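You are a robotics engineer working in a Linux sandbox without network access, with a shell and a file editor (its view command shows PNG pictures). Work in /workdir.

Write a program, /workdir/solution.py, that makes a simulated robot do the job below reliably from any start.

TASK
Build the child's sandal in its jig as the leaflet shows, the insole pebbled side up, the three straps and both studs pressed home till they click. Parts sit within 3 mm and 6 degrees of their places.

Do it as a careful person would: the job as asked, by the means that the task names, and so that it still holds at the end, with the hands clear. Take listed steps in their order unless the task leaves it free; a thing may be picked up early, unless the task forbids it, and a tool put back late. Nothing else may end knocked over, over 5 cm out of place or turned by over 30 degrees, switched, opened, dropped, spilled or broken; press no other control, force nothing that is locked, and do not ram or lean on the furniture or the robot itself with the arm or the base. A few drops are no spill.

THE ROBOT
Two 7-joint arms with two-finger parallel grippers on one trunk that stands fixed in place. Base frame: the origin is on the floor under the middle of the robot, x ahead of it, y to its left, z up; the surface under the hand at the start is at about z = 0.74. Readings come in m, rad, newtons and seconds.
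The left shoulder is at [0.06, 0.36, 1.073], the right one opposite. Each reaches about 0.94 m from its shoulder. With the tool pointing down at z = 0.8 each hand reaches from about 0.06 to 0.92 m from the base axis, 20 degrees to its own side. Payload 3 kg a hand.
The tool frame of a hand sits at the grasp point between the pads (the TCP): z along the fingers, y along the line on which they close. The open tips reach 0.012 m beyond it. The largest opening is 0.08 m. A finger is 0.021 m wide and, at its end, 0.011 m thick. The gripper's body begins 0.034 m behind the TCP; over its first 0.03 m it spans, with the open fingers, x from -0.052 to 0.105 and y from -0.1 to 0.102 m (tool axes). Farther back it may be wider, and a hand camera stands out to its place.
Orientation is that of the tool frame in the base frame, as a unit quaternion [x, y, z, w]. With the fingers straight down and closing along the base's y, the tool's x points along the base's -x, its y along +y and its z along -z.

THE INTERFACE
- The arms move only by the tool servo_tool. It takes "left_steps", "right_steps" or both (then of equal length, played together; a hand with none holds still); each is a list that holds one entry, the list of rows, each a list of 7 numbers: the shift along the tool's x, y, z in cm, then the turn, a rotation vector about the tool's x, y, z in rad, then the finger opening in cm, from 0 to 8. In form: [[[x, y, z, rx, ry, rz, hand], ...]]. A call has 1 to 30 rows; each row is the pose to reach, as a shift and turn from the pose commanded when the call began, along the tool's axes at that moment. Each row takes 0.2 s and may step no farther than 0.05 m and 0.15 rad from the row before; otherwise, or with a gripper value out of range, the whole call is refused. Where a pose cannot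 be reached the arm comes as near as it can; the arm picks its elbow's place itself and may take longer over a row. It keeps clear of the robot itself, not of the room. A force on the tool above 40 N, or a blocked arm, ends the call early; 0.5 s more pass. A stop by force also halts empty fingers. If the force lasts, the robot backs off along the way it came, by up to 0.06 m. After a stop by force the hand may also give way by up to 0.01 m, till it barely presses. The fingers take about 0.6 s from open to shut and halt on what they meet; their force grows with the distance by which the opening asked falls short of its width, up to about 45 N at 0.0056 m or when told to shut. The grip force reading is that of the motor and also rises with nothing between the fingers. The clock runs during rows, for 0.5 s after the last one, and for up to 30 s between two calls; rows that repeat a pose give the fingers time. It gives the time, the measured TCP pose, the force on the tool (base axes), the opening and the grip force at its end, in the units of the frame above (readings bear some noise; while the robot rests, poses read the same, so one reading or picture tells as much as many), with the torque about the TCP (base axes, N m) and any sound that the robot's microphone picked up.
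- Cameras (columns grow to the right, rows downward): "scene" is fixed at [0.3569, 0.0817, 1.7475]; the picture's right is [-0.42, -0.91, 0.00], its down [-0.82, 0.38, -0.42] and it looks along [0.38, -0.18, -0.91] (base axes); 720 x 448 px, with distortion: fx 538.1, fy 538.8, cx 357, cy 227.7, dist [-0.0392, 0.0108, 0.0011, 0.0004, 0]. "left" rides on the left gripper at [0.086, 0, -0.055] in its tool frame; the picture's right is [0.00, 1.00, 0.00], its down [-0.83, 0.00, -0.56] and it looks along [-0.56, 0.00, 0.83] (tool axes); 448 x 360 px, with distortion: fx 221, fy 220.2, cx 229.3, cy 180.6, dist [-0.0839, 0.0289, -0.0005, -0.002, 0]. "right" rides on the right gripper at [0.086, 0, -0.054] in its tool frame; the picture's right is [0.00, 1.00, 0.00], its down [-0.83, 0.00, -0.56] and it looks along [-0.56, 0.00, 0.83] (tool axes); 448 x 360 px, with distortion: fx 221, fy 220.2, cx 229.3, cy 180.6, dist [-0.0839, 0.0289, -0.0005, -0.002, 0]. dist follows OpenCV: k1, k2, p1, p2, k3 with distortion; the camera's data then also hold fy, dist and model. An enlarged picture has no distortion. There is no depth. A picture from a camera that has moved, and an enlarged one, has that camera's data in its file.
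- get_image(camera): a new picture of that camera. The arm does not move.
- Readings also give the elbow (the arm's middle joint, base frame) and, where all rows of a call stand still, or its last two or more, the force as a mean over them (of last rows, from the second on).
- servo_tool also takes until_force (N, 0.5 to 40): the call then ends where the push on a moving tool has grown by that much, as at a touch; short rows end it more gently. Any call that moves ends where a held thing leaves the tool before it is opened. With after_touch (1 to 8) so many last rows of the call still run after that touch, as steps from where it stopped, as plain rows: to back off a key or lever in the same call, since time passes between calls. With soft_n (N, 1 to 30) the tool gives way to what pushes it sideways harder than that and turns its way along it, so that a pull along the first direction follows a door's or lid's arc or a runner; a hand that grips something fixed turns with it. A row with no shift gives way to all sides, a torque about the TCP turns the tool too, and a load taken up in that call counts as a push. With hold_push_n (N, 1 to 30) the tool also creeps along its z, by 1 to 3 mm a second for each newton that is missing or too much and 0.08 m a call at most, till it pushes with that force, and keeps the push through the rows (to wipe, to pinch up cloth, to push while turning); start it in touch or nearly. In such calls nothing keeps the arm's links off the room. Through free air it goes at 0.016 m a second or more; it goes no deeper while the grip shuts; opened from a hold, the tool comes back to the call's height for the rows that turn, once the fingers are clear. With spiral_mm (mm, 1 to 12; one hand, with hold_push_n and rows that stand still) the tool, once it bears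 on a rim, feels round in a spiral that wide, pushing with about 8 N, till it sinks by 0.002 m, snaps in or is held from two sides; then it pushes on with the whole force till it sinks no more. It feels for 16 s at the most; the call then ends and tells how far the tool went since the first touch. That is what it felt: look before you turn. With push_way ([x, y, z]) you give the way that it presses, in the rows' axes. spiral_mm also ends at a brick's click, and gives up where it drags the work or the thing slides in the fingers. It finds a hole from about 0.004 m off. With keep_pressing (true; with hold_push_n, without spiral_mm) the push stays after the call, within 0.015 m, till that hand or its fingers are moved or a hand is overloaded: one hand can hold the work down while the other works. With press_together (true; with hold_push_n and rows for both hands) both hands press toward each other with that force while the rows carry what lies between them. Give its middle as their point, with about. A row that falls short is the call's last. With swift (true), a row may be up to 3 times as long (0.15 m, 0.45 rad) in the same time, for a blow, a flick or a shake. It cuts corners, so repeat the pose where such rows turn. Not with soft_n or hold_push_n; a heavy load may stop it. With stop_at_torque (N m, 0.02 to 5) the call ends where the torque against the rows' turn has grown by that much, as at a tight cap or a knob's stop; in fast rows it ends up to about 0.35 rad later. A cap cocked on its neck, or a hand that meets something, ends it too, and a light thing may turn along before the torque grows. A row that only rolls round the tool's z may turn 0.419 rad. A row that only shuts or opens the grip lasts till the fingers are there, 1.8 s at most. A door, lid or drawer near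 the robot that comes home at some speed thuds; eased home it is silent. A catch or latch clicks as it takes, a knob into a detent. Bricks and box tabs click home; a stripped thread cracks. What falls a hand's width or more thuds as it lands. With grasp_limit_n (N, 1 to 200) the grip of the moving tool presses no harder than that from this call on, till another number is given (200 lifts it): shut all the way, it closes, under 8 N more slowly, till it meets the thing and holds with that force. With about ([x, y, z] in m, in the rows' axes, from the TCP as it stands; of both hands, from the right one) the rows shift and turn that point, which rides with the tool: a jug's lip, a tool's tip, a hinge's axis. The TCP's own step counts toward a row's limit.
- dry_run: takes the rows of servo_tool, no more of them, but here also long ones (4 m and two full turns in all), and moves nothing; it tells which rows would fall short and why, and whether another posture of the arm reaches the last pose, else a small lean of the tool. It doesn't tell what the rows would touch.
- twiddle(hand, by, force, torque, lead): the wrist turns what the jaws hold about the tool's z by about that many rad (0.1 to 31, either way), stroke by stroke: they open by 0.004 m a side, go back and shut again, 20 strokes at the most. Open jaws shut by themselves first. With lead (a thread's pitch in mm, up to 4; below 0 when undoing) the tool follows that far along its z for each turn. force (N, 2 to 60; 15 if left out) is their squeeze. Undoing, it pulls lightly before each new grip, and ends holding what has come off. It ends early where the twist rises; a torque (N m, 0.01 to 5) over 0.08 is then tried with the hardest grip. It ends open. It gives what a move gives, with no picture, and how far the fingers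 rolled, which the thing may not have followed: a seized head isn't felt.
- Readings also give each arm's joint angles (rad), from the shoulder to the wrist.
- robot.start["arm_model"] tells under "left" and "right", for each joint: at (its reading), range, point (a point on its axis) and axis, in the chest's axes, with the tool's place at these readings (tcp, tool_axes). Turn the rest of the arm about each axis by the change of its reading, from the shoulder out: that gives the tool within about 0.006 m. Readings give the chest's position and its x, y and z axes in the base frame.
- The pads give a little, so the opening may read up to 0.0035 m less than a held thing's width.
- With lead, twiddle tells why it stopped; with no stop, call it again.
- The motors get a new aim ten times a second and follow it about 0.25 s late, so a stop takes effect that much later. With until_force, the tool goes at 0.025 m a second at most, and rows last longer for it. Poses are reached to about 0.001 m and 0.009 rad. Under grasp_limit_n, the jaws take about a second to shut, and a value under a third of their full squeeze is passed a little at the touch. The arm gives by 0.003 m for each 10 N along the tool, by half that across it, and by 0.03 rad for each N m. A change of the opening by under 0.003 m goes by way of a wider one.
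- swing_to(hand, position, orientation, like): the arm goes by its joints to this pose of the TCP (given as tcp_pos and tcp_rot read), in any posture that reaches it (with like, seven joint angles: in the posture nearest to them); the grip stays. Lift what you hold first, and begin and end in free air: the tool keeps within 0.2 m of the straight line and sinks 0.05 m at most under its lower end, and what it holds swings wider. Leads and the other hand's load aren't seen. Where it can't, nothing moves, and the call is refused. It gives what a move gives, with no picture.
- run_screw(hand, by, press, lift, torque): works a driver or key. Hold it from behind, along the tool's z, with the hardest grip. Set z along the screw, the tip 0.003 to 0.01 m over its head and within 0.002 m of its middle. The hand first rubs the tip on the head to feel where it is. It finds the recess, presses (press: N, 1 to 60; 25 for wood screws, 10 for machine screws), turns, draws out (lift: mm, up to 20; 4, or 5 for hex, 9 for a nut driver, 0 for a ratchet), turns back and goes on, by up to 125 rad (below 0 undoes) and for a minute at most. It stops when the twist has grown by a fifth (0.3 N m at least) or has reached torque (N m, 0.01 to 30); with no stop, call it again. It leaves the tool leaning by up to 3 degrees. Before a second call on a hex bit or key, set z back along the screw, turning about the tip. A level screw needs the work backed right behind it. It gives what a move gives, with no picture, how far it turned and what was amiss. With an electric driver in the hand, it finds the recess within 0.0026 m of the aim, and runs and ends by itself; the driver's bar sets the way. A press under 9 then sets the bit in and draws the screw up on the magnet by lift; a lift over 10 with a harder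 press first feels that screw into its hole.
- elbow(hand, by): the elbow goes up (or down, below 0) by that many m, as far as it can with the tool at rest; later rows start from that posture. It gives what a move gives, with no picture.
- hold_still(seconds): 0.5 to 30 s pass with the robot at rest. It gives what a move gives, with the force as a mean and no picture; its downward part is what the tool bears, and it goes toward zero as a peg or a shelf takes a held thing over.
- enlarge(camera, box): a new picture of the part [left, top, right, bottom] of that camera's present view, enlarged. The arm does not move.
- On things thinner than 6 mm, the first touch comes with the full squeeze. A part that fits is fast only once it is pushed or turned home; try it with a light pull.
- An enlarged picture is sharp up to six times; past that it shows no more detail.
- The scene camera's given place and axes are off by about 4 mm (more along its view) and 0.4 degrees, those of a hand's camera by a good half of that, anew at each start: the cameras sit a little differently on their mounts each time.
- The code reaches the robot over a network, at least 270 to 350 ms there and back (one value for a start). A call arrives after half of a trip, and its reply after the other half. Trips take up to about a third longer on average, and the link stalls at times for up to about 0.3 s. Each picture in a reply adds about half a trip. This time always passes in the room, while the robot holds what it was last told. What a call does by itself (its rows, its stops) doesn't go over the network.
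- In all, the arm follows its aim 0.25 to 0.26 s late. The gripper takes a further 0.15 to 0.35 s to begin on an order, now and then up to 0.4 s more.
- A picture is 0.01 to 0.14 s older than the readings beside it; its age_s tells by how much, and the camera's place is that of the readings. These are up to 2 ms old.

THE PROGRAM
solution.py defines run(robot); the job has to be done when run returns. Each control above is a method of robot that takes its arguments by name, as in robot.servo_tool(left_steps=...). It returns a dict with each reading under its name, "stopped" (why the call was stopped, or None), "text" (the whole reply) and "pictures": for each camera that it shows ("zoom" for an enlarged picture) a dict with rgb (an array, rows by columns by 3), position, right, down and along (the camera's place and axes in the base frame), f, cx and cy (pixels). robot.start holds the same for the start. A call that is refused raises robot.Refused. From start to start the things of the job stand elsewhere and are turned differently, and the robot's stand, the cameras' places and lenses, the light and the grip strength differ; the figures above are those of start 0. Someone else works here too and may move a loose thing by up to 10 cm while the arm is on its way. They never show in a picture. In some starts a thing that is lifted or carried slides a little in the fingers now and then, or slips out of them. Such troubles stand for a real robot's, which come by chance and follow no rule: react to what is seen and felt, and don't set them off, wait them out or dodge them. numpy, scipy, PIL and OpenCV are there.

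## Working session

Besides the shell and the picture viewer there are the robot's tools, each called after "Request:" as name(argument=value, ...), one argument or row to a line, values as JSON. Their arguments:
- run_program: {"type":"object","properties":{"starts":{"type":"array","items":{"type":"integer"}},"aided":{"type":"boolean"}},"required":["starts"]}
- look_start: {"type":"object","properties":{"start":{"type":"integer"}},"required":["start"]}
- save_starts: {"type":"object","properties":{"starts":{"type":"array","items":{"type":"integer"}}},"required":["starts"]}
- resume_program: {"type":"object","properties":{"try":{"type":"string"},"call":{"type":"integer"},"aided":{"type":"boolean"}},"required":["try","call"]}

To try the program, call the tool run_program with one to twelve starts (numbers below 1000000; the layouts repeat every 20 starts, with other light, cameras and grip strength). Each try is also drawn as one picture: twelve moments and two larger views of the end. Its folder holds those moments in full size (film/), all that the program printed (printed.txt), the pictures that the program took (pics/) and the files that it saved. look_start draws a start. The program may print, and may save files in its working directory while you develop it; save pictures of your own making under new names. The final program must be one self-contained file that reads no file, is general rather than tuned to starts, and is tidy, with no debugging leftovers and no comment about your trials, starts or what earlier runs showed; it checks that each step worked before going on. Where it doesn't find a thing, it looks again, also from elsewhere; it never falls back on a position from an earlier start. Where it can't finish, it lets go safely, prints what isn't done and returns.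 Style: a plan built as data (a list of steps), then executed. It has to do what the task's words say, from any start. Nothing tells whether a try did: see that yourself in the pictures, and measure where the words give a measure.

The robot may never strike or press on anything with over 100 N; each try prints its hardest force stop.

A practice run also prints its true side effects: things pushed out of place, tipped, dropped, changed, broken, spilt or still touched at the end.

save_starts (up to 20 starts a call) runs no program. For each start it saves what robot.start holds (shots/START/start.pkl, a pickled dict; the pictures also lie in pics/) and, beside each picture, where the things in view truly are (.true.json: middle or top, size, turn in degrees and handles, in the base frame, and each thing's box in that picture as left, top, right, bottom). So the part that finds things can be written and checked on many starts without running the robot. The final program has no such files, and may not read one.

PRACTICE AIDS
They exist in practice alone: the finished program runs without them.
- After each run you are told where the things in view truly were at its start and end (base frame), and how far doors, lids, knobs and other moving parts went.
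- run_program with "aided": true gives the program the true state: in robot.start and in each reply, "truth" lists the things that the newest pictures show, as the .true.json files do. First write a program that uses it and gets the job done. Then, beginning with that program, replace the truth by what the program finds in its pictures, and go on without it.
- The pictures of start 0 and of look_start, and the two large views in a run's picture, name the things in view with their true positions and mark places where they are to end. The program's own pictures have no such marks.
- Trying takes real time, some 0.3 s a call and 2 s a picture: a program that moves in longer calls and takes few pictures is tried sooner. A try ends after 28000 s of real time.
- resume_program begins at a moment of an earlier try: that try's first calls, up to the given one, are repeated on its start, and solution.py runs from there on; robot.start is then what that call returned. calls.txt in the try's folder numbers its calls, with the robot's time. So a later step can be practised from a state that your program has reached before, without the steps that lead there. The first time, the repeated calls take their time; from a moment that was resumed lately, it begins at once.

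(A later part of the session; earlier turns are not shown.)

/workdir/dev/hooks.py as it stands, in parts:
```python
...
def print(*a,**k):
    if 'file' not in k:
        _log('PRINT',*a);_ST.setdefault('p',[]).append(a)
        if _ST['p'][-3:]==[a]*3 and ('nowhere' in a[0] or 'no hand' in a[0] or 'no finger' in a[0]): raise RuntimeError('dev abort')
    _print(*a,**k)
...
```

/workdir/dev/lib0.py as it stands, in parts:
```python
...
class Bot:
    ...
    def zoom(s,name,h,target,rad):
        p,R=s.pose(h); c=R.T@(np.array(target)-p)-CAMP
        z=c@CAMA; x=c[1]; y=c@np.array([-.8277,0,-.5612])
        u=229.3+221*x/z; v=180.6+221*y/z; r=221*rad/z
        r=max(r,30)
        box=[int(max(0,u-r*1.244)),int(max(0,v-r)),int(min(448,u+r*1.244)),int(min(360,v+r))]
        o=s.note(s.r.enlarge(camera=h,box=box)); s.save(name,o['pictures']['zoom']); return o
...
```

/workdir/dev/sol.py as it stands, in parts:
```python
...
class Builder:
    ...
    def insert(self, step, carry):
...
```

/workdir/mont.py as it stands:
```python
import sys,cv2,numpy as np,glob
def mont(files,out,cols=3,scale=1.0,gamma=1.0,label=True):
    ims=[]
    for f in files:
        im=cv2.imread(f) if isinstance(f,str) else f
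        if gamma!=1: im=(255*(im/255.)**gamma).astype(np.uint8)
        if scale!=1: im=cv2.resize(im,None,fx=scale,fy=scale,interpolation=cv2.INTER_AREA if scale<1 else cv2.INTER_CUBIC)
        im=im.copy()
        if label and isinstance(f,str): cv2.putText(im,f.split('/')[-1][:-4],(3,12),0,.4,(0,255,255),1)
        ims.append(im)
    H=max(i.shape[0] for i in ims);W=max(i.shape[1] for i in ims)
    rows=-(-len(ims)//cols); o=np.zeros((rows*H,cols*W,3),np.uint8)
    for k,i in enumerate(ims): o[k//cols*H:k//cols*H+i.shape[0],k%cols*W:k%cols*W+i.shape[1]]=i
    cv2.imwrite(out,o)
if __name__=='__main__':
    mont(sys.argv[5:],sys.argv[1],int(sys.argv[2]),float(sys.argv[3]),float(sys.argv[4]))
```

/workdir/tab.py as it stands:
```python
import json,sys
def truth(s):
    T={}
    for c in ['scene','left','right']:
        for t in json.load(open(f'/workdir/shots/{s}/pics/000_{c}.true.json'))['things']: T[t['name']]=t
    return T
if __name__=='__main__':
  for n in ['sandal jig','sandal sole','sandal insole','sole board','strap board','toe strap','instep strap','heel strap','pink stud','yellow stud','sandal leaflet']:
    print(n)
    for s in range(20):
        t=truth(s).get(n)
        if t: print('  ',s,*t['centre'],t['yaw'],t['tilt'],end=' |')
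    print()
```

```bash
cd /workdir && cat src/40_arms.py
```

```text
# ---------------------------------------------------------------- arms

def between(keys, step, spin=6.5):
    """Poses that lead through the keys in steps of at most so many mm and degrees."""
    path = []
    for a, b in zip(keys, keys[1:]):
        move, roll = b[:3, 3] - a[:3, 3], rotvec(b @ inv(a))
        count = int(max(np.linalg.norm(move) / step, np.degrees(np.linalg.norm(roll)) / spin)) + 1
        path += [nudge(a, np.r_[move, roll] * (k + 1) / count, a[:3, 3]) for k in range(count)]


class Arm:
    """One arm's kinematics, worked out for many postures at a time."""

    def __init__(self, model, chest):
        self.zero = np.array(model["at"])
        self.low, self.high = (np.array(model["range"]) + (0.15, -0.15)).T
        self.low[3], self.low[5] = 0.68, -0.1
        self.points = apply(chest, 1000 * np.array(model["point"]))
        self.axes = unit(np.array(model["axis"])) @ chest[:3, :3].T
        self.tool = chest @ pose(1000 * np.array(model["tcp"]), np.array(model["tool_axes"]).T)

    def forward(self, postures):
        """The tool's poses, a point on each joint's axis, and the axes."""
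        moved = np.tile(np.eye(4), (len(postures), 1, 1))
        points, axes = [], []
        for point, axis, by in zip(self.points, self.axes, (postures - self.zero).T):
            points.append(moved[:, :3, :3] @ point + moved[:, :3, 3])
            axes.append(moved[:, :3, :3] @ axis)
            rotation = Rotation.from_rotvec(by[:, None] * axis).as_matrix()
            moved[:, :3, :3] = moved[:, :3, :3] @ rotation
            moved[:, :3, 3] = points[-1] - moved[:, :3, :3] @ point
        return moved @ self.tool, np.stack(points, 1), np.stack(axes, 1)

    def solve(self, targets):
        """Elbow-up postures for tool poses, and the strain of each (infinite if out of reach)."""
        postures = np.tile(self.zero, (len(targets), 1))
        ahead, now = targets[:, :3, 3] - self.points[0], self.tool[:3, 3] - self.points[0]
        bearing = np.arctan2(ahead[:, 1], ahead[:, 0]) - np.arctan2(now[1], now[0])
        postures[:, 0] += bearing * self.axes[0, 2]
        weights = np.array([1, 1, 1, 1, 1, 1, 8.0])
        for _ in range(22):
            tools, points, axes = self.forward(postures)
            error = np.c_[(targets - tools)[:, :3, 3] / 300, rotvec(targets @ inv(tools))]
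            slopes = np.concatenate([np.cross(axes, tools[:, None, :3, 3] - points) / 300, axes], 2)
            slopes *= weights[:, None]
            normal = slopes @ slopes.transpose(0, 2, 1) + np.diag([1, 1, 4, 1, 1, 1, 1]) * 2e-3
            pull = slopes @ error[..., None]
            pull[:, 2, 0] -= 1e-3 * postures[:, 2]
            step = np.linalg.solve(normal, pull)[..., 0]
            postures += weights * step / np.maximum(1, np.abs(step).max(1, keepdims=True) / 0.4)
            postures[:, :6] = np.clip(postures[:, :6], self.low[:6], self.high[:6])
        middle = (self.low[6] + self.high[6]) / 2
        postures[:, 6] = (postures[:, 6] - middle + np.pi) % (2 * np.pi) - np.pi + middle
        spare = np.minimum(postures - self.low, self.high - postures)
        usable = (np.linalg.norm(error, axis=1) < 0.003) & (spare[:, 6] > 0.05)
        usable &= points[:, 5, 2] > TABLE + 130
        across = -points[:, 6, 1] * np.sign(self.points[0, 1])
        usable &= across < np.minimum(290, points[:, 6, 0] - 60)
        strain = np.clip(1 - spare / 0.4, 0, 1) ** 2 @ (1, 1, 1, 3, 1, 1, 1)
        return postures, np.where(usable, strain, np.inf)


class Hand:
    """Moves one arm and its fingers, and takes pictures with its camera."""

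    def __init__(self, robot, readings, side):
        self.robot, self.readings, self.side = robot, readings, side
        chest = pose(1000 * np.array(readings["chest position"]),
                     np.array(readings["chest axes"]).T)
        self.arm = Arm(readings["arm_model"][side], chest)
        self.camera = Camera(readings["pictures"][side], self.tool, self.opening)
        self.aim, self.asked = self.tool, 80.0
        self.clicks, self.load = 0, None
        outward = 1 if side == "left" else -1
        self.park = shift(380, 550 * outward, 1000) @ DOWN
        self.halfway = shift(560, 200 * outward, 950) @ DOWN

    @property
    def tool(self):
        return pose(1000 * np.array(self.readings[self.side + "_tcp_pos"]),
                    Rotation.from_quat(self.readings[self.side + "_tcp_rot"]).as_matrix())

    @property
    def opening(self):
        return 1000 * self.readings[self.side + "_opening"]

    @property
    def force(self):
        return np.array(self.readings[self.side + "_ft_force"])

    @property
    def torque(self):
        return 1000 * np.array(self.readings[self.side + "_wrist_torque"])

    @property
    def posture(self):
        return np.array(self.readings[self.side + "_joint angles"])

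    def call(self, control, **arguments):
        try:
            reply = getattr(self.robot, control)(**arguments)
        except self.robot.Refused as refusal:
            raise Trouble(f"the robot refused a call ({refusal})") from refusal
        self.readings.update(reply)
        sounds = " ".join(re.findall("heard:.*", reply["text"]))
        self.clicks += sounds.count("snap") + sounds.count("click") - sounds.count("pop")
        return reply

    def follow(self, path, **options):
        """Plays poses as rows. Gives the reason if it was stopped on the way."""
        while len(path):
            relative = inv(self.aim) @ path[:30]
            openings = np.full(len(relative), self.asked)
            rows = np.c_[relative[:, :3, 3] / 10, rotvec(relative), openings / 10]
            count = np.cumprod(np.linalg.norm(rows[:, 3:6], axis=1) < 2.0).sum()
            steps = {self.side + "_steps": [rows[:count].tolist()]}
            reply = self.call("servo_tool", **steps, **options)
            stopped, short = reply["stopped"], np.linalg.norm((path[count - 1] - self.tool)[:3, 3])
            if not stopped and short > 2 and "out of reach" in reply["text"]:
                stopped = "out of reach"
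            if stopped:
                way = between([self.aim, *path[:count]], 0.1)
                nearest = way[np.linalg.norm((way - self.tool)[:, :3, 3], axis=1).argmin()]
                self.aim = nearest if "on the row's line" in stopped else self.tool
                return stopped
            self.aim, path = path[count - 1], path[count:]
        return None

    def move(self, *keys, step=20.0):
        """Goes through the poses along straight lines, in free air."""
        stopped = self.follow(between([self.aim, *keys], step))
        if stopped:
            raise Trouble(f"the {self.side} hand was stopped ({stopped})")

    def swing(self, target, posture):
        """Goes by the joints, so that the arm ends in a known posture. Tells whether it could."""
        position, orientation = target[:3, 3] / 1000, Rotation.from_matrix(target[:3, :3]).as_quat()
        try:
            stopped = self.call("swing_to", hand=self.side, position=position.tolist(),
                                orientation=orientation.tolist(), like=posture.tolist())["stopped"]
        except Trouble:
            return False
        self.aim = self.tool if stopped else target
        if stopped:
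            raise Trouble(f"the {self.side} hand was stopped ({stopped})")
        if self.load:
            self.call("hold_still", seconds=0.5)
        return True

    def feel(self, target, force, step=0.6):
        """Goes slowly toward a pose till it meets that force. Tells whether it did."""
        return bool(self.follow(between([self.aim, target], step), until_force=force))

    def weigh(self):
        """How hard the tool is pulled down while it rests."""
        return -self.call("hold_still", seconds=2)[self.side + "_mean force"][2]

    def set_fingers(self, opening, **options):
        self.asked = float(np.clip(opening, 0, 80))
        self.follow(np.array([self.aim] * 2), **options)

    def look(self, point=None, radius=None):
        """A picture of a ball in the base frame, or of the whole view."""
        camera = self.camera
        corners = np.array([(0, 0), camera.size])
        if point is not None:
            local = apply(inv(self.tool @ camera.stated_mount), point)
            half = max(30, camera.f * radius * np.linalg.norm(local) / local[2] ** 2)
            half = np.minimum(half * camera.size / camera.size[1], camera.size / 2)
            middle = camera.f * local[:2] / local[2] + camera.middle
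            middle = np.clip(middle, half, camera.size - half)
            corners = np.array([middle - half, middle + half])
        reply = self.call("enlarge", camera=self.side, box=corners.astype(int).ravel().tolist())
        return View(camera, reply["pictures"]["zoom"], self.tool, self.opening)
```

```bash
cd /workdir && cut -c1-330 runs/046_start108/calls.txt; python3 - <<'E'
import sys,glob,cv2,os,json
sys.path.insert(0,'/workdir')
from mont import mont
ims=[]
for p in sorted(glob.glob('runs/046_start108/pics/*zoom.png')):
    im=cv2.imread(p);cv2.putText(im,os.path.basename(p)[:3],(3,16),0,.6,(0,255,255),2);ims.append(im)
    d=json.load(open(p[:-3]+'json'));print(p[-12:],[round(x,3) for x in d['position']],[round(x,2) for x in d['along']],round(d['f']))
mont(ims,'pics/s108.png',4,1.0)
E
```

```text
1 1.5 s swing_to
2 1.9 s enlarge
3 3.9 s swing_to
4 4.2 s enlarge
5 10.3 s swing_to
6 12.2 s swing_to
7 12.6 s enlarge
8 13.2 s enlarge
9 17.2 s swing_to
10 17.6 s enlarge
11 18.2 s enlarge
12 23.3 s swing_to
13 23.7 s enlarge
14 24.2 s enlarge
15 26.6 s swing_to
16 27.0 s enlarge
17 27.5 s enlarge
18 30.3 s swing_to
19 30.7 s enlarge
20 31.3 s enlarge
21 36.2 s swing_to
22 36.6 s enlarge
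23 39.6 s swing_to
24 39.9 s enlarge
25 46.3 s swing_to
26 50.4 s servo_tool
27 52.3 s swing_to
28 52.7 s enlarge
29 53.9 s swing_to
30 54.4 s enlarge
31 60.1 s swing_to
32 64.3 s servo_tool
33 67.4 s swing_to
002_zoom.png [0.398, 0.192, 1.095] [0.54, -0.14, -0.83] 206
004_zoom.png [0.397, -0.192, 1.095] [0.55, 0.14, -0.83] 206
008_zoom.png [0.37, 0.02, 0.937] [0.49, -0.28, -0.83] 780
009_zoom.png [0.37, 0.02, 0.937] [0.49, -0.28, -0.83] 918
012_zoom.png [0.665, 0.225, 1.063] [-0.28, -0.48, -0.83] 1293
013_zoom.png [0.665, 0.225, 1.062] [-0.28, -0.48, -0.83] 1288
016_zoom.png [0.624, -0.092, 0.964] [-0.03, -0.06, -1.0] 562
017_zoom.png [0.624, -0.092, 0.963] [-0.03, -0.06, -1.0] 660
019_zoom.png [0.482, -0.062, 0.916] [0.58, -0.33, -0.74] 249
020_zoom.png [0.482, -0.063, 0.916] [0.58, -0.33, -0.74] 641
023_zoom.png [0.49, 0.04, 1.069] [0.03, 0.06, -1.0] 1015
024_zoom.png [0.49, 0.04, 1.069] [0.03, 0.06, -1.0] 921
027_zoom.png [0.397, 0.193, 1.094] [0.55, -0.15, -0.83] 206
029_zoom.png [0.397, -0.192, 1.095] [0.54, 0.14, -0.83] 206
037_zoom.png [0.398, 0.193, 1.095] [0.54, -0.15, -0.83] 206
039_zoom.png [0.397, -0.192, 1.095] [0.54, 0.14, -0.83] 206
```

View /workdir/pics/s108.png

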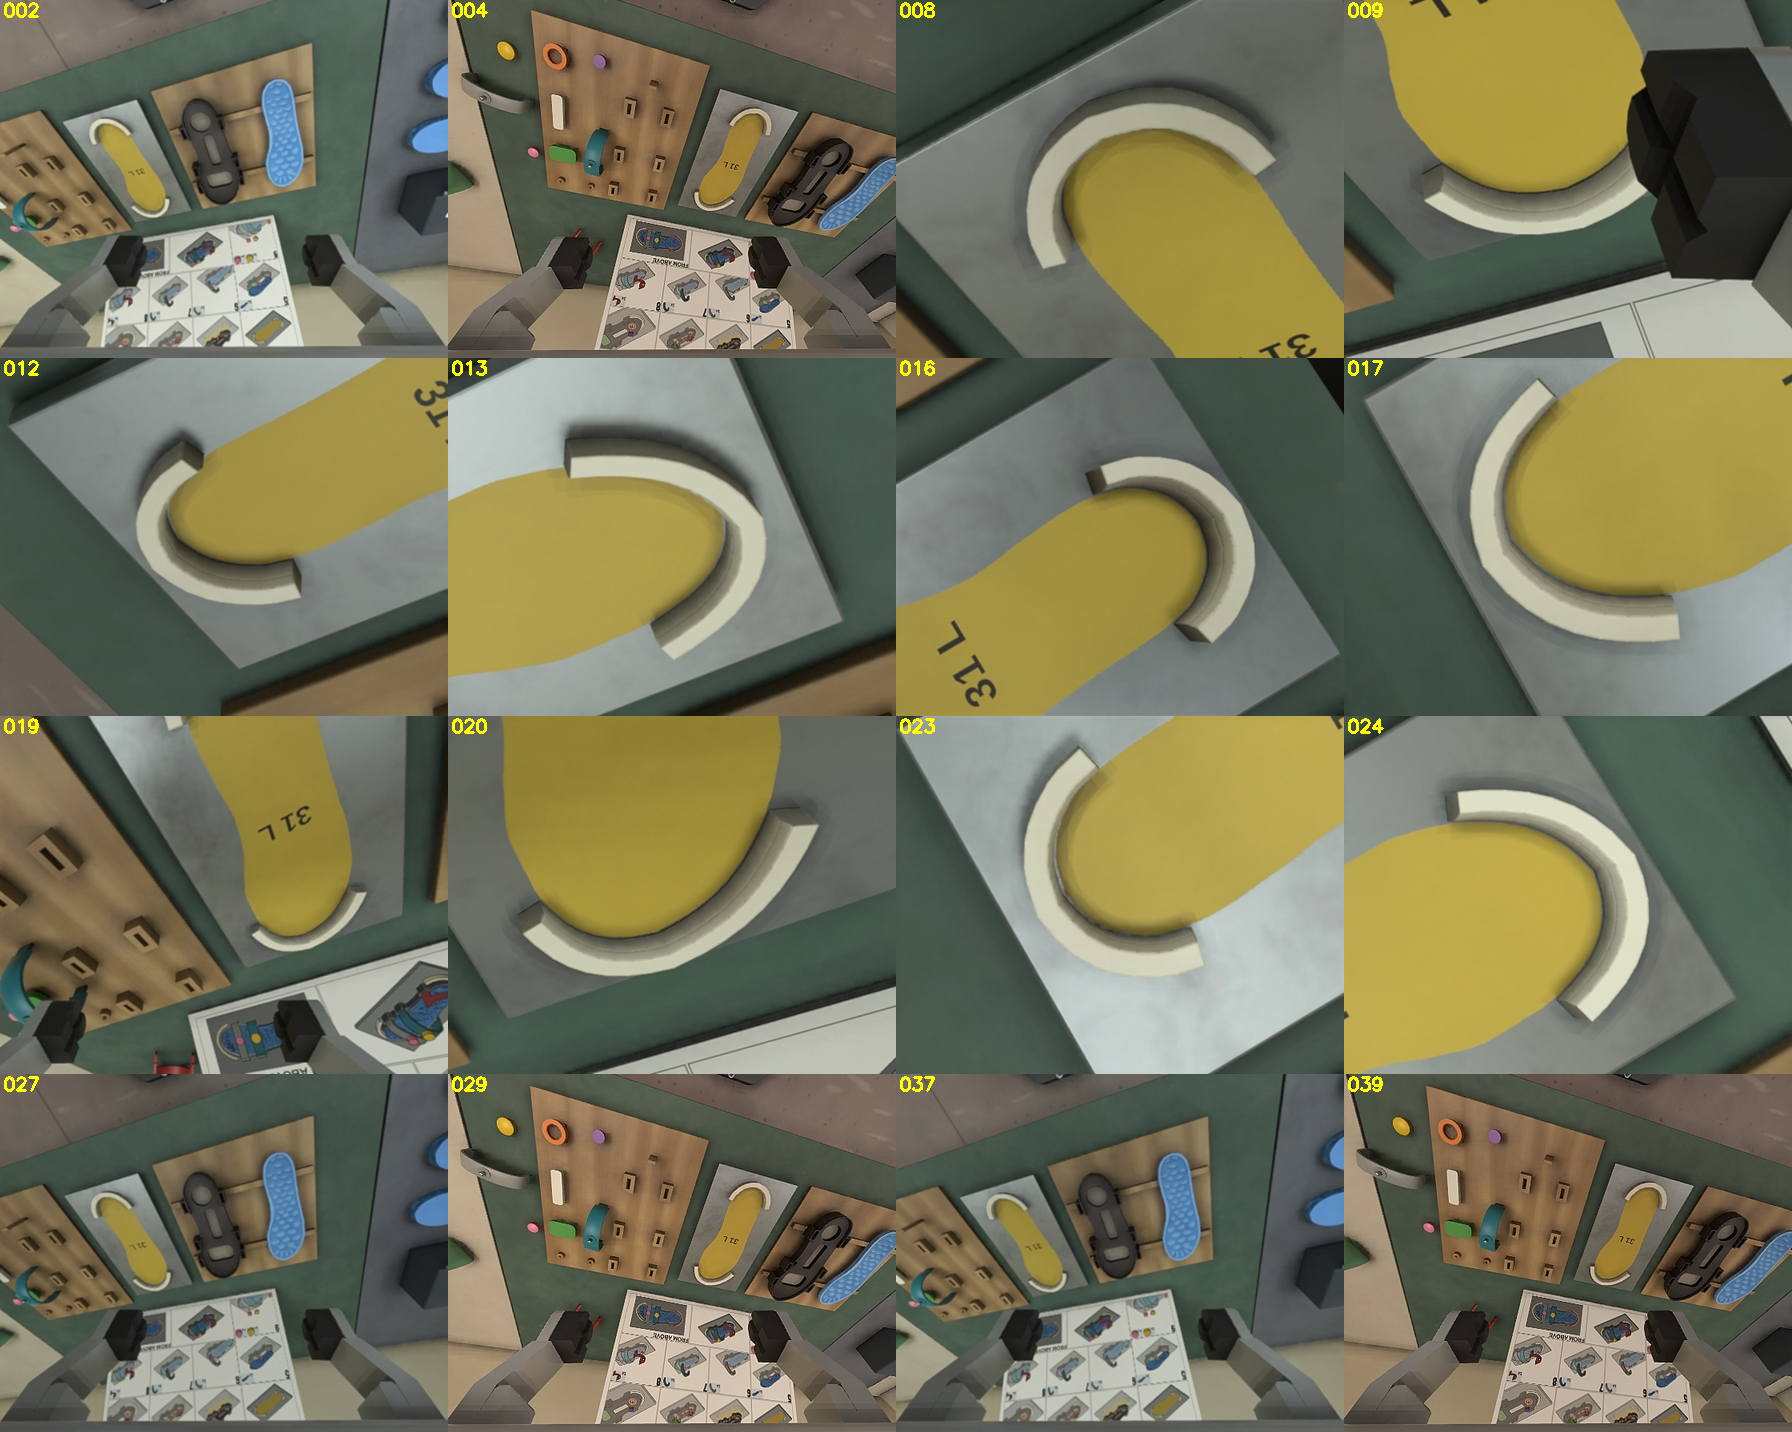

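```bash
cd /workdir && cat src/30_vision.py; cat dev/hooks.py
```

```text
# ---------------------------------------------------------------- pictures

# Colours as segments in (log red/green, log blue/green), balanced on the grey of the fingers.
COLOURS = {
    "grey": ((-0.03, 0.0), (0.03, -0.08)), "mat": ((-0.12, -0.09), (-0.26, -0.17)),
    "wood": ((0.12, -0.19), (0.34, -0.52)), "yellow": ((0.06, -0.55), (0.2, -1.6)),
    "blue": ((-0.17, 0.16), (-0.5, 0.42)), "purple": ((0.16, 0.3), (0.5, 0.75)),
    "green": ((-0.32, -0.36), (-0.7, -0.8)), "orange": ((0.36, -0.38), (0.8, -0.95)),
    "teal": ((-0.28, 0.03), (-1.2, 0.1)), "pink": ((0.22, 0.1), (0.65, 0.2)),
    "red": ((0.6, -0.1), (1.3, -0.3)), "beige": ((0.04, -0.2), (0.08, -0.3)),
    "dusk": ((0.08, -0.04), (0.16, -0.08)),
}


def colour_gaps(logs):
    """How far each pixel, given as the logarithms of its channels, is from each of the colours."""
    hue, gaps = (logs[..., ::2] - logs[..., 1:2]).astype(np.float32), []
    for a, b in np.array(list(COLOURS.values()), np.float32):
        t = np.clip((hue - a) @ (b - a) / np.sum((b - a) ** 2), 0, 1)
        gaps.append(cv2.magnitude(*cv2.split(hue - a - t[..., None] * (b - a))))
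    return np.array(gaps)


def camera_pose(picture):
    axes = np.array([picture["right"], picture["down"], picture["along"]]).T
    return pose(1000 * np.array(picture["position"]), Rotation.from_matrix(axes).as_matrix())


class Camera:
    """A hand camera: its lens, its stated mount, the measured error of that, and its white."""

    def __init__(self, picture, tool, opening):
        self.f, self.middle = picture["f"], np.array([picture["cx"], picture["cy"]])
        self.size = np.array(picture["rgb"].shape[1::-1])
        self.mounts, self.error = [], np.eye(4)
        view = View(self, picture, tool, opening)
        spots = [(10, side * (opening / 2 + 18 + d), -15 - 1.5 * d)
                 for side in (1, -1) for d in np.linspace(-2, 2, 9)]
        self.white = np.median(sample(view.rgb, view.project(apply(tool, spots))), 0) + 8.0

    def balance(self, views, points):
        """Takes the white from points on the jig's plate, a steadier grey than the fingers'."""
        seen = [sample(view.rgb, view.project(points))[view.unhidden(points, ())] for view in views]
        self.white = (np.median(np.vstack(seen), 0) + 8.0) * (0.86, 0.84, 0.85)

    @property
    def stated_mount(self):
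        mean = np.mean(self.mounts, 0)
        return pose(mean[:3, 3], Rotation.from_matrix(mean[:3, :3]).as_matrix())


def sample(image, pixels):
    pixels = np.asarray(pixels, np.float32)
    flat = pixels.reshape(-1, pixels.shape[-2], 2)
    values = cv2.remap(image, flat[..., 0], flat[..., 1], cv2.INTER_LINEAR,
                       borderMode=cv2.BORDER_REPLICATE)
    return values.reshape(pixels.shape[:-1] + image.shape[2:])


class View:
    """One picture without distortion, and where it was taken from."""

    def __init__(self, camera, picture, tool, opening):
        self.camera, self.stated = camera, camera_pose(picture)
        camera.mounts.append(inv(tool) @ self.stated)
        self.tool = self.stated @ inv(camera.stated_mount)
        self.f, self.middle = picture["f"], np.array([picture["cx"], picture["cy"]])
        self.rgb, self.fingers, self.masks = picture["rgb"], finger_mesh(opening), {}
        self.size = np.array(self.rgb.shape[1::-1])
        if picture.get("dist") is not None:
            lens, ideal = (np.array([[self.f, 0, self.middle[0]], [0, fy, self.middle[1]], Z])
                           for fy in (picture["fy"], self.f))
            self.rgb = cv2.undistort(self.rgb, lens, np.array(picture["dist"], float), None, ideal)
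        self.lab = cv2.cvtColor(self.rgb.astype(np.float32) / 255, cv2.COLOR_RGB2Lab)

    @property
    def pose(self):
        return self.stated @ self.camera.error

    @property
    def eye(self):
        return self.pose[:3, 3]

    def project(self, points):
        local = apply(inv(self.pose), points)
        return local[..., :2] / np.maximum(local[..., 2:], 1) * self.f + self.middle

    def inside(self, pixels, margin=0.0):
        return ((pixels >= margin) & (pixels <= self.size - 1 - margin)).all(-1)

    def beside(self, things):
        """The part of the picture that is clear of these (mesh, pose) things."""
        free = np.ones(self.rgb.shape[:2], np.uint8)
        for mesh, at in things:
            corners = apply(at, mesh.points)
            ahead = apply(inv(self.pose), corners)[:, 2] > 20
            pixels = np.rint(self.project(corners)).astype(np.int32)
            for face in pixels[mesh.faces[ahead[mesh.faces].all(1)]]:
                cv2.fillConvexPoly(free, face, 0)
        return cv2.erode(free, np.ones((5, 5), np.uint8)) > 0

    def mask(self, colour, lenient=False):
        """Where the picture has this colour; for "open", where the fingers leave it free."""
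        if not self.masks:
            smooth = cv2.GaussianBlur(self.rgb, (3, 3), 0.6)
            logs, clipped = np.log((smooth + 8.0) / self.camera.white), smooth > 245
            gaps = colour_gaps(logs)
            nearest, light = gaps.argmin(0), logs.mean(-1)
            found = {name: nearest == k for k, name in enumerate(COLOURS)}
            found["blue"] |= clipped[..., 2] & (logs[..., 0] < logs[..., 1] - 0.1)
            found["black"] = (found["grey"] | found["dusk"]) & (light < -0.25)
            found["paper"] = (found["grey"] | found["beige"]) & (light > 0.3)
            found["grey"] = found["grey"] & (light > -0.9)
            found["steel"] = found["grey"] | found["paper"] | found["dusk"] & (light > 0.3)
            found["shine"] = light > 0.15
            size = 2 * int(np.clip(3 * self.f * self.pose[2, 2] / (TABLE - self.eye[2]), 2, 20)) + 1
            ridge = cv2.morphologyEx(light, cv2.MORPH_TOPHAT, np.ones((size, size), np.uint8))
            found["ridge"] = found["grey"] & (ridge > 0.15)
            found["open"] = self.beside([(self.fingers, self.tool)])
            gaps = np.minimum(gaps, colour_gaps(logs + 0.2 * clipped))
            close = {name: gap < 0.14 for name, gap in zip(COLOURS, gaps)}
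            close["black"] = close["grey"] & (light < 0)
            close["steel"] = close["grey"] & (light > -0.9)
            self.masks = {name: (mask, mask | close.get(name, False))
                          for name, mask in found.items()}
        return self.masks[colour][lenient].astype(np.float32)

    def unhidden(self, points, others):
        """Which points are in the picture and not behind the fingers or the (mesh, pose) others."""
        seen = self.inside(self.project(points), 3)
        for mesh, at in [(self.fingers, self.tool), *others]:
            back = inv(at)
            seen[seen] = ~mesh.hides(apply(back, self.eye), apply(back, points[seen]), 2.2)
        return seen


# ---------------------------------------------------------------- fitting shapes to pictures

@dataclass
class Edges:
    """Points of a shape's edges, each with the line in one picture that it should lie on."""
    view: View
    points: np.ndarray
    targets: np.ndarray
    normals: np.ndarray
    found: np.ndarray
    outline: np.ndarray
    share: float

    def misfit(self, at):
        """Distances from the lines, and their slopes for moves of the point and the camera."""
        view, world = self.view, apply(at, self.points)
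        local = apply(inv(view.pose), world)
        error = np.sum((view.project(world) - self.targets) * self.normals, 1)
        slope = np.c_[self.normals, -np.sum(self.normals * local[:, :2], 1) / local[:, 2]]
        return (error * local[:, 2] / view.f, world, slope @ view.pose[:3, :3].T,
                -np.c_[slope, np.cross(local, slope)])


def pixel_size(view, point):
    return apply(inv(view.pose), point)[2] / view.f


def match_edges(view, kind, at, reach, others):
    """Looks across each visible edge of the shape, as far as reach, for an edge in the picture."""
    mesh = kind.mesh
    pixel = pixel_size(view, apply(at, mesh.centre))
    points, along, outward = mesh.contours(apply(inv(at), view.eye), max(mesh.radius / 45, pixel))
    wanted = outward.any(1) | (pixel < 1) | kind.flat
    keep = wanted.copy()
    keep[keep] = view.unhidden(apply(at, points[keep]), others)
    if pixel <= 0 or keep.sum() < 8:
        return None
    points, along, outward = points[keep], along[keep], outward[keep]
    pixels, ahead, out = (view.project(apply(at, points + 0.1 * d)) for d in (0, along, outward))
    tangent = unit(ahead - pixels)
    normal = np.c_[tangent[:, 1], -tangent[:, 0]]
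    normal *= np.where(np.sum((out - pixels) * normal, 1) < 0, -1, 1)[:, None]

    span = np.clip(reach / pixel, 1.5, 60)
    steps = np.arange(-span - 4, span + 4.1, 0.5)
    line = pixels[:, None] + normal[:, None] * steps[:, None]
    side = tangent[:, None] * min(1.5, 0.5 / pixel)
    profile = sum(sample(view.lab, line + k * side) for k in (-1, 0, 1)) / 3
    slope = 2 * np.linalg.norm(ndimage.gaussian_filter1d(profile, 1.4, 1, order=1), axis=2)
    leaves = -8 * ndimage.gaussian_filter1d(sample(view.mask(kind.colour), line), 3, 1, order=1)
    peak = (slope > np.roll(slope, 1, 1)) & (slope >= np.roll(slope, -1, 1))
    peak &= (np.abs(steps) <= span) & view.inside(line, 2) & (slope > 1.3)
    score = peak * np.minimum(slope, 8) * np.exp(-(steps / span) ** 2)
    score = score * (0.2 + np.clip(leaves, 0, 1) * outward.any(1)[:, None])
    best, rows = np.maximum(score.argmax(1), 1), np.arange(len(score))
    a, b, c = (slope[rows, best + k] for k in (-1, 0, 1))
    offset = steps[best] + np.clip(0.25 * (a - c) / np.minimum(a - 2 * b + c, -1e-6), -0.5, 0.5)
    return Edges(view, points, pixels + normal * offset[:, None], normal, score.max(1) > 0,
                 outward.any(1), keep.sum() / wanted.sum())


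@dataclass
class Fit:
    """A pose, and how well each picture bears it out (0 to 1, None where it is not seen)."""
    pose: np.ndarray
    grades: list

    @property
    def grade(self):
        grades = [g for g in self.grades if g is not None]
        if len(grades) < min(2, len(self.grades)):
            return sum(grades) / 3
        return (np.mean(grades) + min(grades)) / 2

    @property
    def level(self):
        return abs(self.pose[2, 2]) > 0.9999

    @property
    def merit(self):
        """The grade, with a bonus for lying level and right side up."""
        return self.grade + 0.04 * self.level + 0.02 * self.pose[2, 2]


LOOSE, LEVEL = (20, 20, 20, 30, 30, 30), (20, 20, 10, 0.005, 0.005, 20)
SLIDING = (20, 20, 0.002, 0.005, 0.005, 20)
COARSE, FINE = (8, 5, 3, 2, 1.2, 0.8, 0.6), (3, 2, 1.2, 0.8, 0.6)
MOUNT_DOUBT = np.array([2.5, 2.5, 2.5, 0.004, 0.004, 0.004])


def refine(kind, start, views, others=(), doubt=LOOSE, reaches=COARSE, camera=None):
    """Fits a pose to the edges in the views. `doubt` is how far off the start may be along and
    about the base axes. With a camera, the error of its mount is fitted as well."""
    at, centre = start, kind.mesh.centre
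    stiffness = np.r_[doubt[:3], np.radians(doubt[3:]), MOUNT_DOUBT] ** -2.0
    for reach in reaches:
        matches = [match_edges(view, kind, at, reach, others) for view in views]
        for _ in range(3):
            about = apply(at, centre)
            strayed = np.r_[about - apply(start, centre), rotvec(at @ inv(start)), np.zeros(6)]
            if camera:
                strayed[6:] = np.r_[camera.error[:3, 3], rotvec(camera.error)]
            normal, pull = np.diag(stiffness), stiffness * strayed
            for edges in filter(None, matches):
                error, world, slope, lens = edges.misfit(at)
                pixel = pixel_size(edges.view, about)
                jacobian = np.c_[slope, np.cross(world - about, slope),
                                 lens * (edges.view.camera is camera)]
                weight = edges.found / (1 + (error / max(reach / 3, pixel / 2)) ** 2)
                weight *= 40 / max(len(error), 80) / (0.1 ** 2 + (pixel / 3) ** 2)
                normal += jacobian.T @ (jacobian * weight[:, None])
                pull += jacobian.T @ (weight * error)
            step = -np.linalg.solve(normal, pull)
            at = nudge(at, step[:6], about)
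            if camera:
                camera.error = camera.error @ nudge(np.eye(4), step[6:], np.zeros(3))
    return Fit(at, [agreement(view, kind, at, others) for view in views])


def agreement(view, kind, at, others=()):
    """The share of the outline that lies on edges, times the share of the surface in colour.
    In its pocket the shank also has to shine, as the empty pocket has the same outline."""
    edges = match_edges(view, kind, at, 1.5, others)
    cloud = kind.mesh.cloud[:500]
    cloud = apply(at, cloud[~kind.mesh.hides(apply(inv(at), view.eye), cloud)])
    cloud = cloud[view.unhidden(cloud, others)]
    if edges is None or edges.outline.sum() < 12 or edges.share < 0.2 or len(cloud) < 10:
        return None
    tolerance = 0.35 + 0.6 * pixel_size(view, apply(at, kind.mesh.centre))
    on_edge = edges.found * np.exp(-(edges.misfit(at)[0] / tolerance) ** 2)
    coloured = sample(view.mask(kind.colour, True), view.project(cloud)).mean()
    to_pocket = [apply(base, (*POCKETS["shank"], BED)) - apply(at, kind.mesh.centre)
                 for mesh, base in others if mesh is KINDS["sole"].mesh]
    if kind.colour == "steel" and any(np.linalg.norm(way) < 9 for way in to_pocket):
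        coloured = min(coloured, 3 * sample(view.mask("shine"), view.project(cloud)).mean())
    return float(np.average(on_edge, weights=edges.outline + 0.3) * min(1, coloured / 0.7)
                 * min(1, 0.4 + 1.5 * edges.share))


def attitudes(kind, tumbled):
    """Orientations to try: standing or lying as usual, or tumbled any way."""
    ups = [Z]
    if tumbled and not kind.flat:
        for tilt in range(15, 91 if kind.flips else 181, 15):
            count = max(1, round(18 * np.sin(np.radians(tilt))))
            ups += [apply(turn(Z, 360 * k / count) @ turn(X, tilt), Z) for k in range(count)]
    step = 15 if len(ups) > 1 else 5
    swing = 180 // kind.turns if kind.turns else 1
    spins = [turn(Z, a) for a in range(-swing, swing, step)]
    turned = (np.array(spins)[:, None] @ np.array([aligned(up, Z) for up in ups])).reshape(-1, 4, 4)
    return turned[turned[:, 2, 0] > 0.6] if kind.colour == "ridge" else turned


def silhouette_scores(kind, view, near, turned):
    """How well a thing's silhouette in each attitude fills its colour in a view. Gives the scores
    on a grid that faces the camera, and a function that takes offsets from `near` to its cells."""
    mesh, size = kind.mesh, 56
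    cell, distance = mesh.radius / 12, np.linalg.norm(near - view.eye)
    frame = aligned(Z, near - view.eye)[:3, :3].astype(np.float32)

    def cells(offsets):
        local = offsets.astype(np.float32) @ frame
        return local[..., :2] / (cell * (1 + local[..., 2:] / distance)) + size // 2

    grid = np.stack(np.meshgrid(np.arange(size), np.arange(size)), -1) - size // 2
    pixels = view.project(near + cell * grid @ frame[:, :2].T)
    blur = max(0.3, 0.4 * cell / abs(pixel_size(view, near)))
    mask = sample(cv2.GaussianBlur(view.mask(kind.colour), (0, 0), blur), pixels)
    known = sample(view.mask("open"), pixels) * view.inside(pixels)
    filled = np.rint(cells(apply(turned, mesh.cloud[:1200] - mesh.centre))).astype(int)
    stamps = np.zeros((len(turned), size, size), np.uint8)
    stamps[np.arange(len(turned))[:, None], filled[..., 1], filled[..., 0]] = 1
    rings = cv2.dilate(stamps.reshape(-1, size), np.ones((5, 5), np.uint8))
    rings = rings.reshape(stamps.shape) - stamps
    inner, outer = (k / k.sum((1, 2), np.float32, keepdims=True) for k in (stamps, rings))
    spectrum = fft.rfft2(fft.ifftshift(mask * known + 0.3 * (1 - known)).astype(np.float32))
    return fft.irfft2(np.conj(fft.rfft2(inner - outer)) * spectrum), cells


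def silhouette_search(kind, views, near, tumbled, count):
    """The poses near a point whose silhouettes best fill the thing's colour in all the views."""
    mesh, turned = kind.mesh, attitudes(kind, tumbled)
    if len(turned) > 150:
        peaks = [sum(silhouette_scores(kind, view, near, some)[0].max((1, 2)) for view in views)
                 for some in np.array_split(turned, len(turned) // 150)]
        turned = turned[np.argsort(-np.concatenate(peaks))[:150]]
    scored = [silhouette_scores(kind, view, near, turned) for view in views]
    across, ranked = mesh.radius / 12 * np.arange(-13, 14), []
    for k, attitude in enumerate(turned):
        lowest = apply(attitude, mesh.points - mesh.centre)[:, 2].min()
        heights = TABLE + np.array([0] if kind.flat else [0, 8, 17, 26, 34]) - lowest - near[2]
        moves = np.stack(np.meshgrid(across, across, heights), -1).reshape(-1, 3)
        total = sum(sample(scores[k], cells(moves)) for scores, cells in scored) / len(views)
        at = pose(near + moves[total.argmax()]) @ attitude @ pose(-mesh.centre)
        ranked.append((total.max(), at))
    distinct = []
    for score, at in sorted(ranked, key=lambda item: -item[0]):
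        if len(distinct) < count and all(mismatch(kind, at, b)[1] > 25 for _, b in distinct):
            distinct.append((score, at))
    return distinct


def mismatch(kind, a, b):
    """How far apart two poses of a thing are, in position and in angle, allowing for symmetry."""
    twins = b @ kind.twins(step=360)
    if kind.turns:
        turned = np.degrees(np.linalg.norm(rotvec(inv(a) @ twins), axis=1)).min()
    else:
        turned = angle(a[:3, 2], twins[:, :3, 2]).min()
    return np.linalg.norm(apply(a, kind.mesh.centre) - apply(b, kind.mesh.centre)), turned


def fit_at_rest(kind, start, views, others=(), reaches=COARSE):
    """Refines the pose of a thing on the bench. It counts as level unless a tilt fits better."""
    if kind.flat:
        return refine(kind, start, views, others, SLIDING, [3 * r for r in reaches[:3]] + [*FINE])
    fit = refine(kind, start, views, others, LOOSE, reaches)
    for at, steps in ((fit.pose, FINE), (start, reaches)):
        up = at[:3, 2] * (np.sign(at[2, 2]) if kind.flips else 1)
        if angle(up, Z) < 35 and not fit.level:
            upright = nudge(at, np.r_[0, 0, 0, rotvec(aligned(up, Z))], apply(at, kind.mesh.centre))
            fit = best_of(fit, refine(kind, upright, views, others, LEVEL, steps))
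    return fit


def best_of(*fits):
    return max(fits, key=lambda fit: fit.merit)


def recognise(kind, views, near, others=(), tumbled=False):
    """The best fit of a thing lying near a point, without a guess at how it is turned."""
    starts = silhouette_search(kind, views, near, tumbled, 5 if tumbled else 2)
    if tumbled and kind.rim:
        starts += silhouette_search(kind.rim, views, near, True, 3)
    return best_of(*(fit_at_rest(kind, at, views, others) for _, at in starts))


def likely_spots(kind, views, covered, inset):
    """Places where the views show a patch of a thing's colour and size, but for the parts of the
    pictures that are covered by the given (mesh, pose) things. `inset` tells how far points lie
    within the edges of the bench; patches are cut in two there."""
    cell, mesh = 3.0, kind.mesh
    height, width = TABLE + 8 + (mesh.centre[2] - mesh.cloud[:, 2].min()), mesh.radius / cell
    grid = np.stack(np.meshgrid(np.arange(250, 1100, cell), np.arange(-750, 750, cell), [height],
                                indexing="ij"), -1)[:, :, 0]
    votes, voters = 0.0, 0.0
    for view in views:
        pixels = view.project(grid)
        known = sample(view.mask("open"), pixels) * view.inside(pixels)
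        coloured = known * sample(view.mask(kind.colour) * view.beside(covered), pixels)
        beneath = view.eye + (grid - view.eye) * (TABLE - view.eye[2]) / (height - view.eye[2])
        patches = ndimage.binary_opening((coloured > 0.5) & (np.abs(inset(beneath)) > 7))
        labels = ndimage.label(patches)[0]
        too_large = np.bincount(labels.ravel()) > 8 * (width + 2) ** 2
        too_large[0] = False
        votes = votes + coloured * ~ndimage.binary_dilation(too_large[labels], iterations=4)
        voters = voters + known
    share = votes / (voters + 1)
    patch = ndimage.gaussian_filter(share, 0.45 * width) - ndimage.gaussian_filter(share, width)
    patch *= np.hypot(grid[..., 0], grid[..., 1] / 2) < 1030
    peaks = np.argwhere((patch == ndimage.maximum_filter(patch, int(1.5 * width))) & (patch > 0.01))
    spots = grid[tuple(peaks.T)]
    return spots[np.argsort(-patch[tuple(peaks.T)] * np.where(inset(spots) > -30, 1, 0.2))[:6]]


# ================= development hooks (not part of the final program)
import pickle as _pk, time as _tm, traceback as _tb
_LOG=[None];_ST={'n':0,'clock':0,'truth':{}}
def _log(*a):
    if _LOG[0] is None: _LOG[0]=open('dev.txt','w')
    def f(x):
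        if isinstance(x,np.ndarray): return np.array2string(x,precision=1,suppress_small=True,separator=',').replace(' ','')
        return f'{x:.2f}' if isinstance(x,float) else str(x)
    print(f"[{_ST['n']} {_ST['clock']:.0f}s]",*map(f,a),file=_LOG[0],flush=True)
def _d(name,at):
    c=apply(at,KINDS[name].mesh.centre);return f'({c[0]:.1f},{c[1]:.1f},{c[2]:.1f}) y{np.degrees(np.arctan2(at[1,0],at[0,0])):.1f} t{angle(at[:3,2],Z):.1f}'
def _e(T): return np.r_[T[:3,3],np.degrees(rotvec(T))]
_KN={id(k):n for n,k in KINDS.items()}
def _pack(r):
    r=dict(r);r['pictures']={k:{**p,'rgb':cv2.imencode('.png',p['rgb'])[1]} for k,p in (r.get('pictures') or {}).items()};return r
class _Rec:
    def __init__(s,robot,save=True):
        _ST.setdefault('start',robot.start);s._r=robot;s.start=robot.start;s.Refused=robot.Refused;s._f=open('rec.pkl','wb') if save else None
        if save: _pk.dump(('start',{},_pack(robot.start)),s._f)
    def __getattr__(s,name):
        def call(**kw):
            _ST['n']+=1
            if _ST['n']>_ST.get('max',1100): raise RuntimeError('dev abort: too many calls')
            try: r=getattr(s._r,name)(**kw)
            except s.Refused as x:
                _log('REFUSED',name,str(x)[:300])
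                if s._f: _pk.dump((name,kw,str(x)),s._f);s._f.flush()
                raise
            if s._f: _pk.dump((name,kw,_pack(r)),s._f);s._f.flush()
            _ST['clock']=r.get('clock',_ST['clock'])
            if r['stopped'] and 'as much as was asked' not in r['stopped']: _log('STOP',r['stopped'][:200])
            for l in r['text'].split('\n'):
                if 'sound' in l.lower() or 'heard' in l.lower() or 'microphone' in l.lower(): _log('SOUND',l[:200])
            return r
        return call
def _wrap(owner,name,after=None,before=None):
    g=globals() if owner is None else None
    old=g[name] if g else getattr(owner,name)
    def new(*a,**k):
        if before: before(*a,**k)
        t=_tm.process_time();r=old(*a,**k)
        if after: after(r,_tm.process_time()-t,*a,**k)
        return r
    if g: g[name]=new
    else: setattr(owner,name,new)
_G=lambda f:[None if g is None else round(g,2) for g in f.grades]
_wrap(Bench,'sightings',lambda r,t,s,n,*a,**k:_log('sight',n,[(_d(n,f.pose),round(float(f.grade),2)) for f in r[:3]],t))
_wrap(Bench,'find_jig',lambda r,t,s:_log('jig',_d('jig',s.places['jig']),'leaflet',_d('leaflet',s.places['leaflet']),*[np.r_[h.camera.error[:3,3],1000*rotvec(h.camera.error)] for h in s.hands],t))
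_wrap(Bench,'survey',lambda r,t,s:_log('boards',*[_d(n,s.places[n]) for n in BOARDS],t))
_wrap(Bench,'measure',lambda r,t,s,n,*a:_log('measure',n,r,_d(n,s.places[n]),[round(agreement(v,KINDS[n],s.places[n],s.shapes(n)) or -1,2) for v in s.latest_views],t))
_MF=[]
def _meas(s,n,*a):
    if not _MF: _MF.append(open('meas.pkl','wb'))
    _pk.dump((_ST['n'],n,dict(s.places)),_MF[0]);_MF[0].flush()
_wrap(Bench,'measure',None,_meas)
_wrap(Builder,'plan',lambda r,t,s,st:_log('plan',r[0],r[1].hand.side,'final' if r[1].final else ('PASS ' if r[1].onward else 'stage ')+_d(r[0],r[1].goal)+f' gap{r[1].gap} slack{r[1].grasp.slack}',f'w{r[1].grasp.width} tilt {angle((s.bench.places[r[0]]@r[1].grasp.tool)[:3,2],-Z):.0f}/{angle((r[1].goal@r[1].grasp.tool)[:3,2],-Z):.0f}',t) if r[1] else _log('plan NONE',t))
_wrap(Builder,'grip',lambda r,t,s,n,c:_log('picked',n,c.hand.opening))
def _pre(s,h,*a,**k): _ST['held']=h.load.held.copy()
_wrap(Builder,'check_load',lambda r,t,s,h:_log('load','shift',apply(h.load.held,h.load.kind.mesh.centre)-apply(_ST['held'],h.load.kind.mesh.centre),'rot',np.degrees(rotvec(h.load.held@inv(_ST['held']))),'open',h.opening),_pre)
_wrap(Builder,'offset',lambda r,t,s,st:_log('offset',st.part,np.array(r),apply(s.bench.places[st.part],KINDS[st.part].mesh.centre)-apply(s.goal(st),KINDS[st.part].mesh.centre),'base',_d(st.base,s.bench.places[st.base])) if r[0]<25 else None)
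_wrap(Builder,'press',None,lambda s,st:_log('PRESS',st.part))
def _save(r,t,s,st,**k):
    b=s.bench;_pk.dump(dict(places=b.places,done=list(s.done),errors=[h.camera.error for h in b.hands],aims=[(h.aim,h.asked) for h in b.hands],active=[h.side for h in b.active]),open(f"state{_ST['n']}.pkl",'wb'));_log('DONE',st.part)
_wrap(Builder,'fit',_save)
_wrap(Hand,'feel',lambda r,t,s,w,f,*a,**k:_log('felt',f,'at',(s.tool-w)[:3,3],s.force) if r else None)
Builder.note=lambda s,*a:_log(*a)
PLAN[0].method,PLAN[1].method=Bench.find_jig,Bench.survey
_print=print
def print(*a,**k):
    if 'file' not in k:
        _log('PRINT',*a);_ST.setdefault('p',[]).append(a)
        if _ST['p'][-3:]==[a]*3 and ('nowhere' in a[0] or 'no hand' in a[0] or 'no finger' in a[0]): raise RuntimeError('dev abort')
    _print(*a,**k)
_run=run
def run(robot,save=True):
    t=_tm.time()
    try: _run(_Rec(robot,save))
    except Exception:
        _log(_tb.format_exc()[-900:])
    _log('END real',_tm.time()-t,'cpu',_tm.process_time())
```

```bash
cd /workdir && cat runs/046_start108/pics/000_left.json; echo; cat runs/046_start108/pics/019_zoom.json; echo; cat dev/load.py; ls shots | head -50; ls shots/8
```

```text
{"position": [0.467, 0.1004, 1.0452], "right": [-0.0004, 1.0, 0.0005], "down": [0.8271, 0.0001, 0.562], "along": [0.562, 0.0006, -0.8271], "f": 221.0, "cx": 229.3, "cy": 180.6, "fy": 220.2, "dist": [-0.0839, 0.0289, -0.0005, -0.002, 0], "model": "radial", "age_s": 0.023}
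{"position": [0.4816, -0.0625, 0.9162], "right": [0.4977, 0.8674, 0.0021], "down": [0.6434, -0.3708, 0.6698], "along": [0.5817, -0.332, -0.7426], "f": 249.4, "cx": 182.1, "cy": 217.0, "age_s": 0.053}
import glob,sys,pickle,time,types
sys.path.insert(0,'/workdir')
from mont import mont
from tab import truth
src=''.join(open(f).read() for f in sorted(glob.glob('/workdir/src/*.py')))
open('/workdir/dev/sol.py','w').write(src)
from sol import *
Builder.note=lambda s,*a:None
NAMES={'jig':'sandal jig','sole':'sandal sole','insole':'sandal insole','cushion':'ball cushion','ring':'heel ring','core':'heel core'}
def toolof(s,h): return pose(1000*np.array(s[h+'_tcp_pos']),Rotation.from_quat(s[h+'_tcp_rot']).as_matrix())
def startviews(s):
    d=pickle.load(open(f'/workdir/shots/{s}/start.pkl','rb'));cams={};vs=[]
    for h in HANDS:
        cams[h]=Camera(d['pictures'][h],toolof(d,h),80);vs.append(View(cams[h],d['pictures'][h],toolof(d,h),80))
    return d,cams,vs
def draw(v,items,sc=1,gamma=.8):
    im=cv2.resize((255*(v.rgb[:,:,::-1]/255.)**gamma).astype(np.uint8),None,fx=sc,fy=sc,interpolation=cv2.INTER_CUBIC)
    for mesh,at in items:
        p=mesh.contours(apply(inv(at),v.eye),max(.3,3*abs(pixel_size(v,apply(at,mesh.centre)))/sc))[0]
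        for u in (v.project(apply(at,p))+.5)*sc-.5:
            if np.abs(u).max()<5000: cv2.circle(im,tuple(np.round(u*8).astype(int).tolist()),5,(0,255,0),-1,cv2.LINE_AA,3)
    return im
def desc(name,at):
    m=KINDS[name].mesh;return f'{np.round(apply(at,m.centre),1)} yaw {np.degrees(np.arctan2(at[1,0],at[0,0])):.1f} tilt {angle(at[:3,2],Z):.1f}'
0
1
10
11
12
13
14
15
16
17
18
19
2
3
4
5
6
7
8
9
pics
start.pkl
```

Request:
save_starts(
  starts=[108],
)

```text
shots/108: start.pkl, pics/000_scene.true.json, pics/000_right.true.json, pics/000_left.true.json
```

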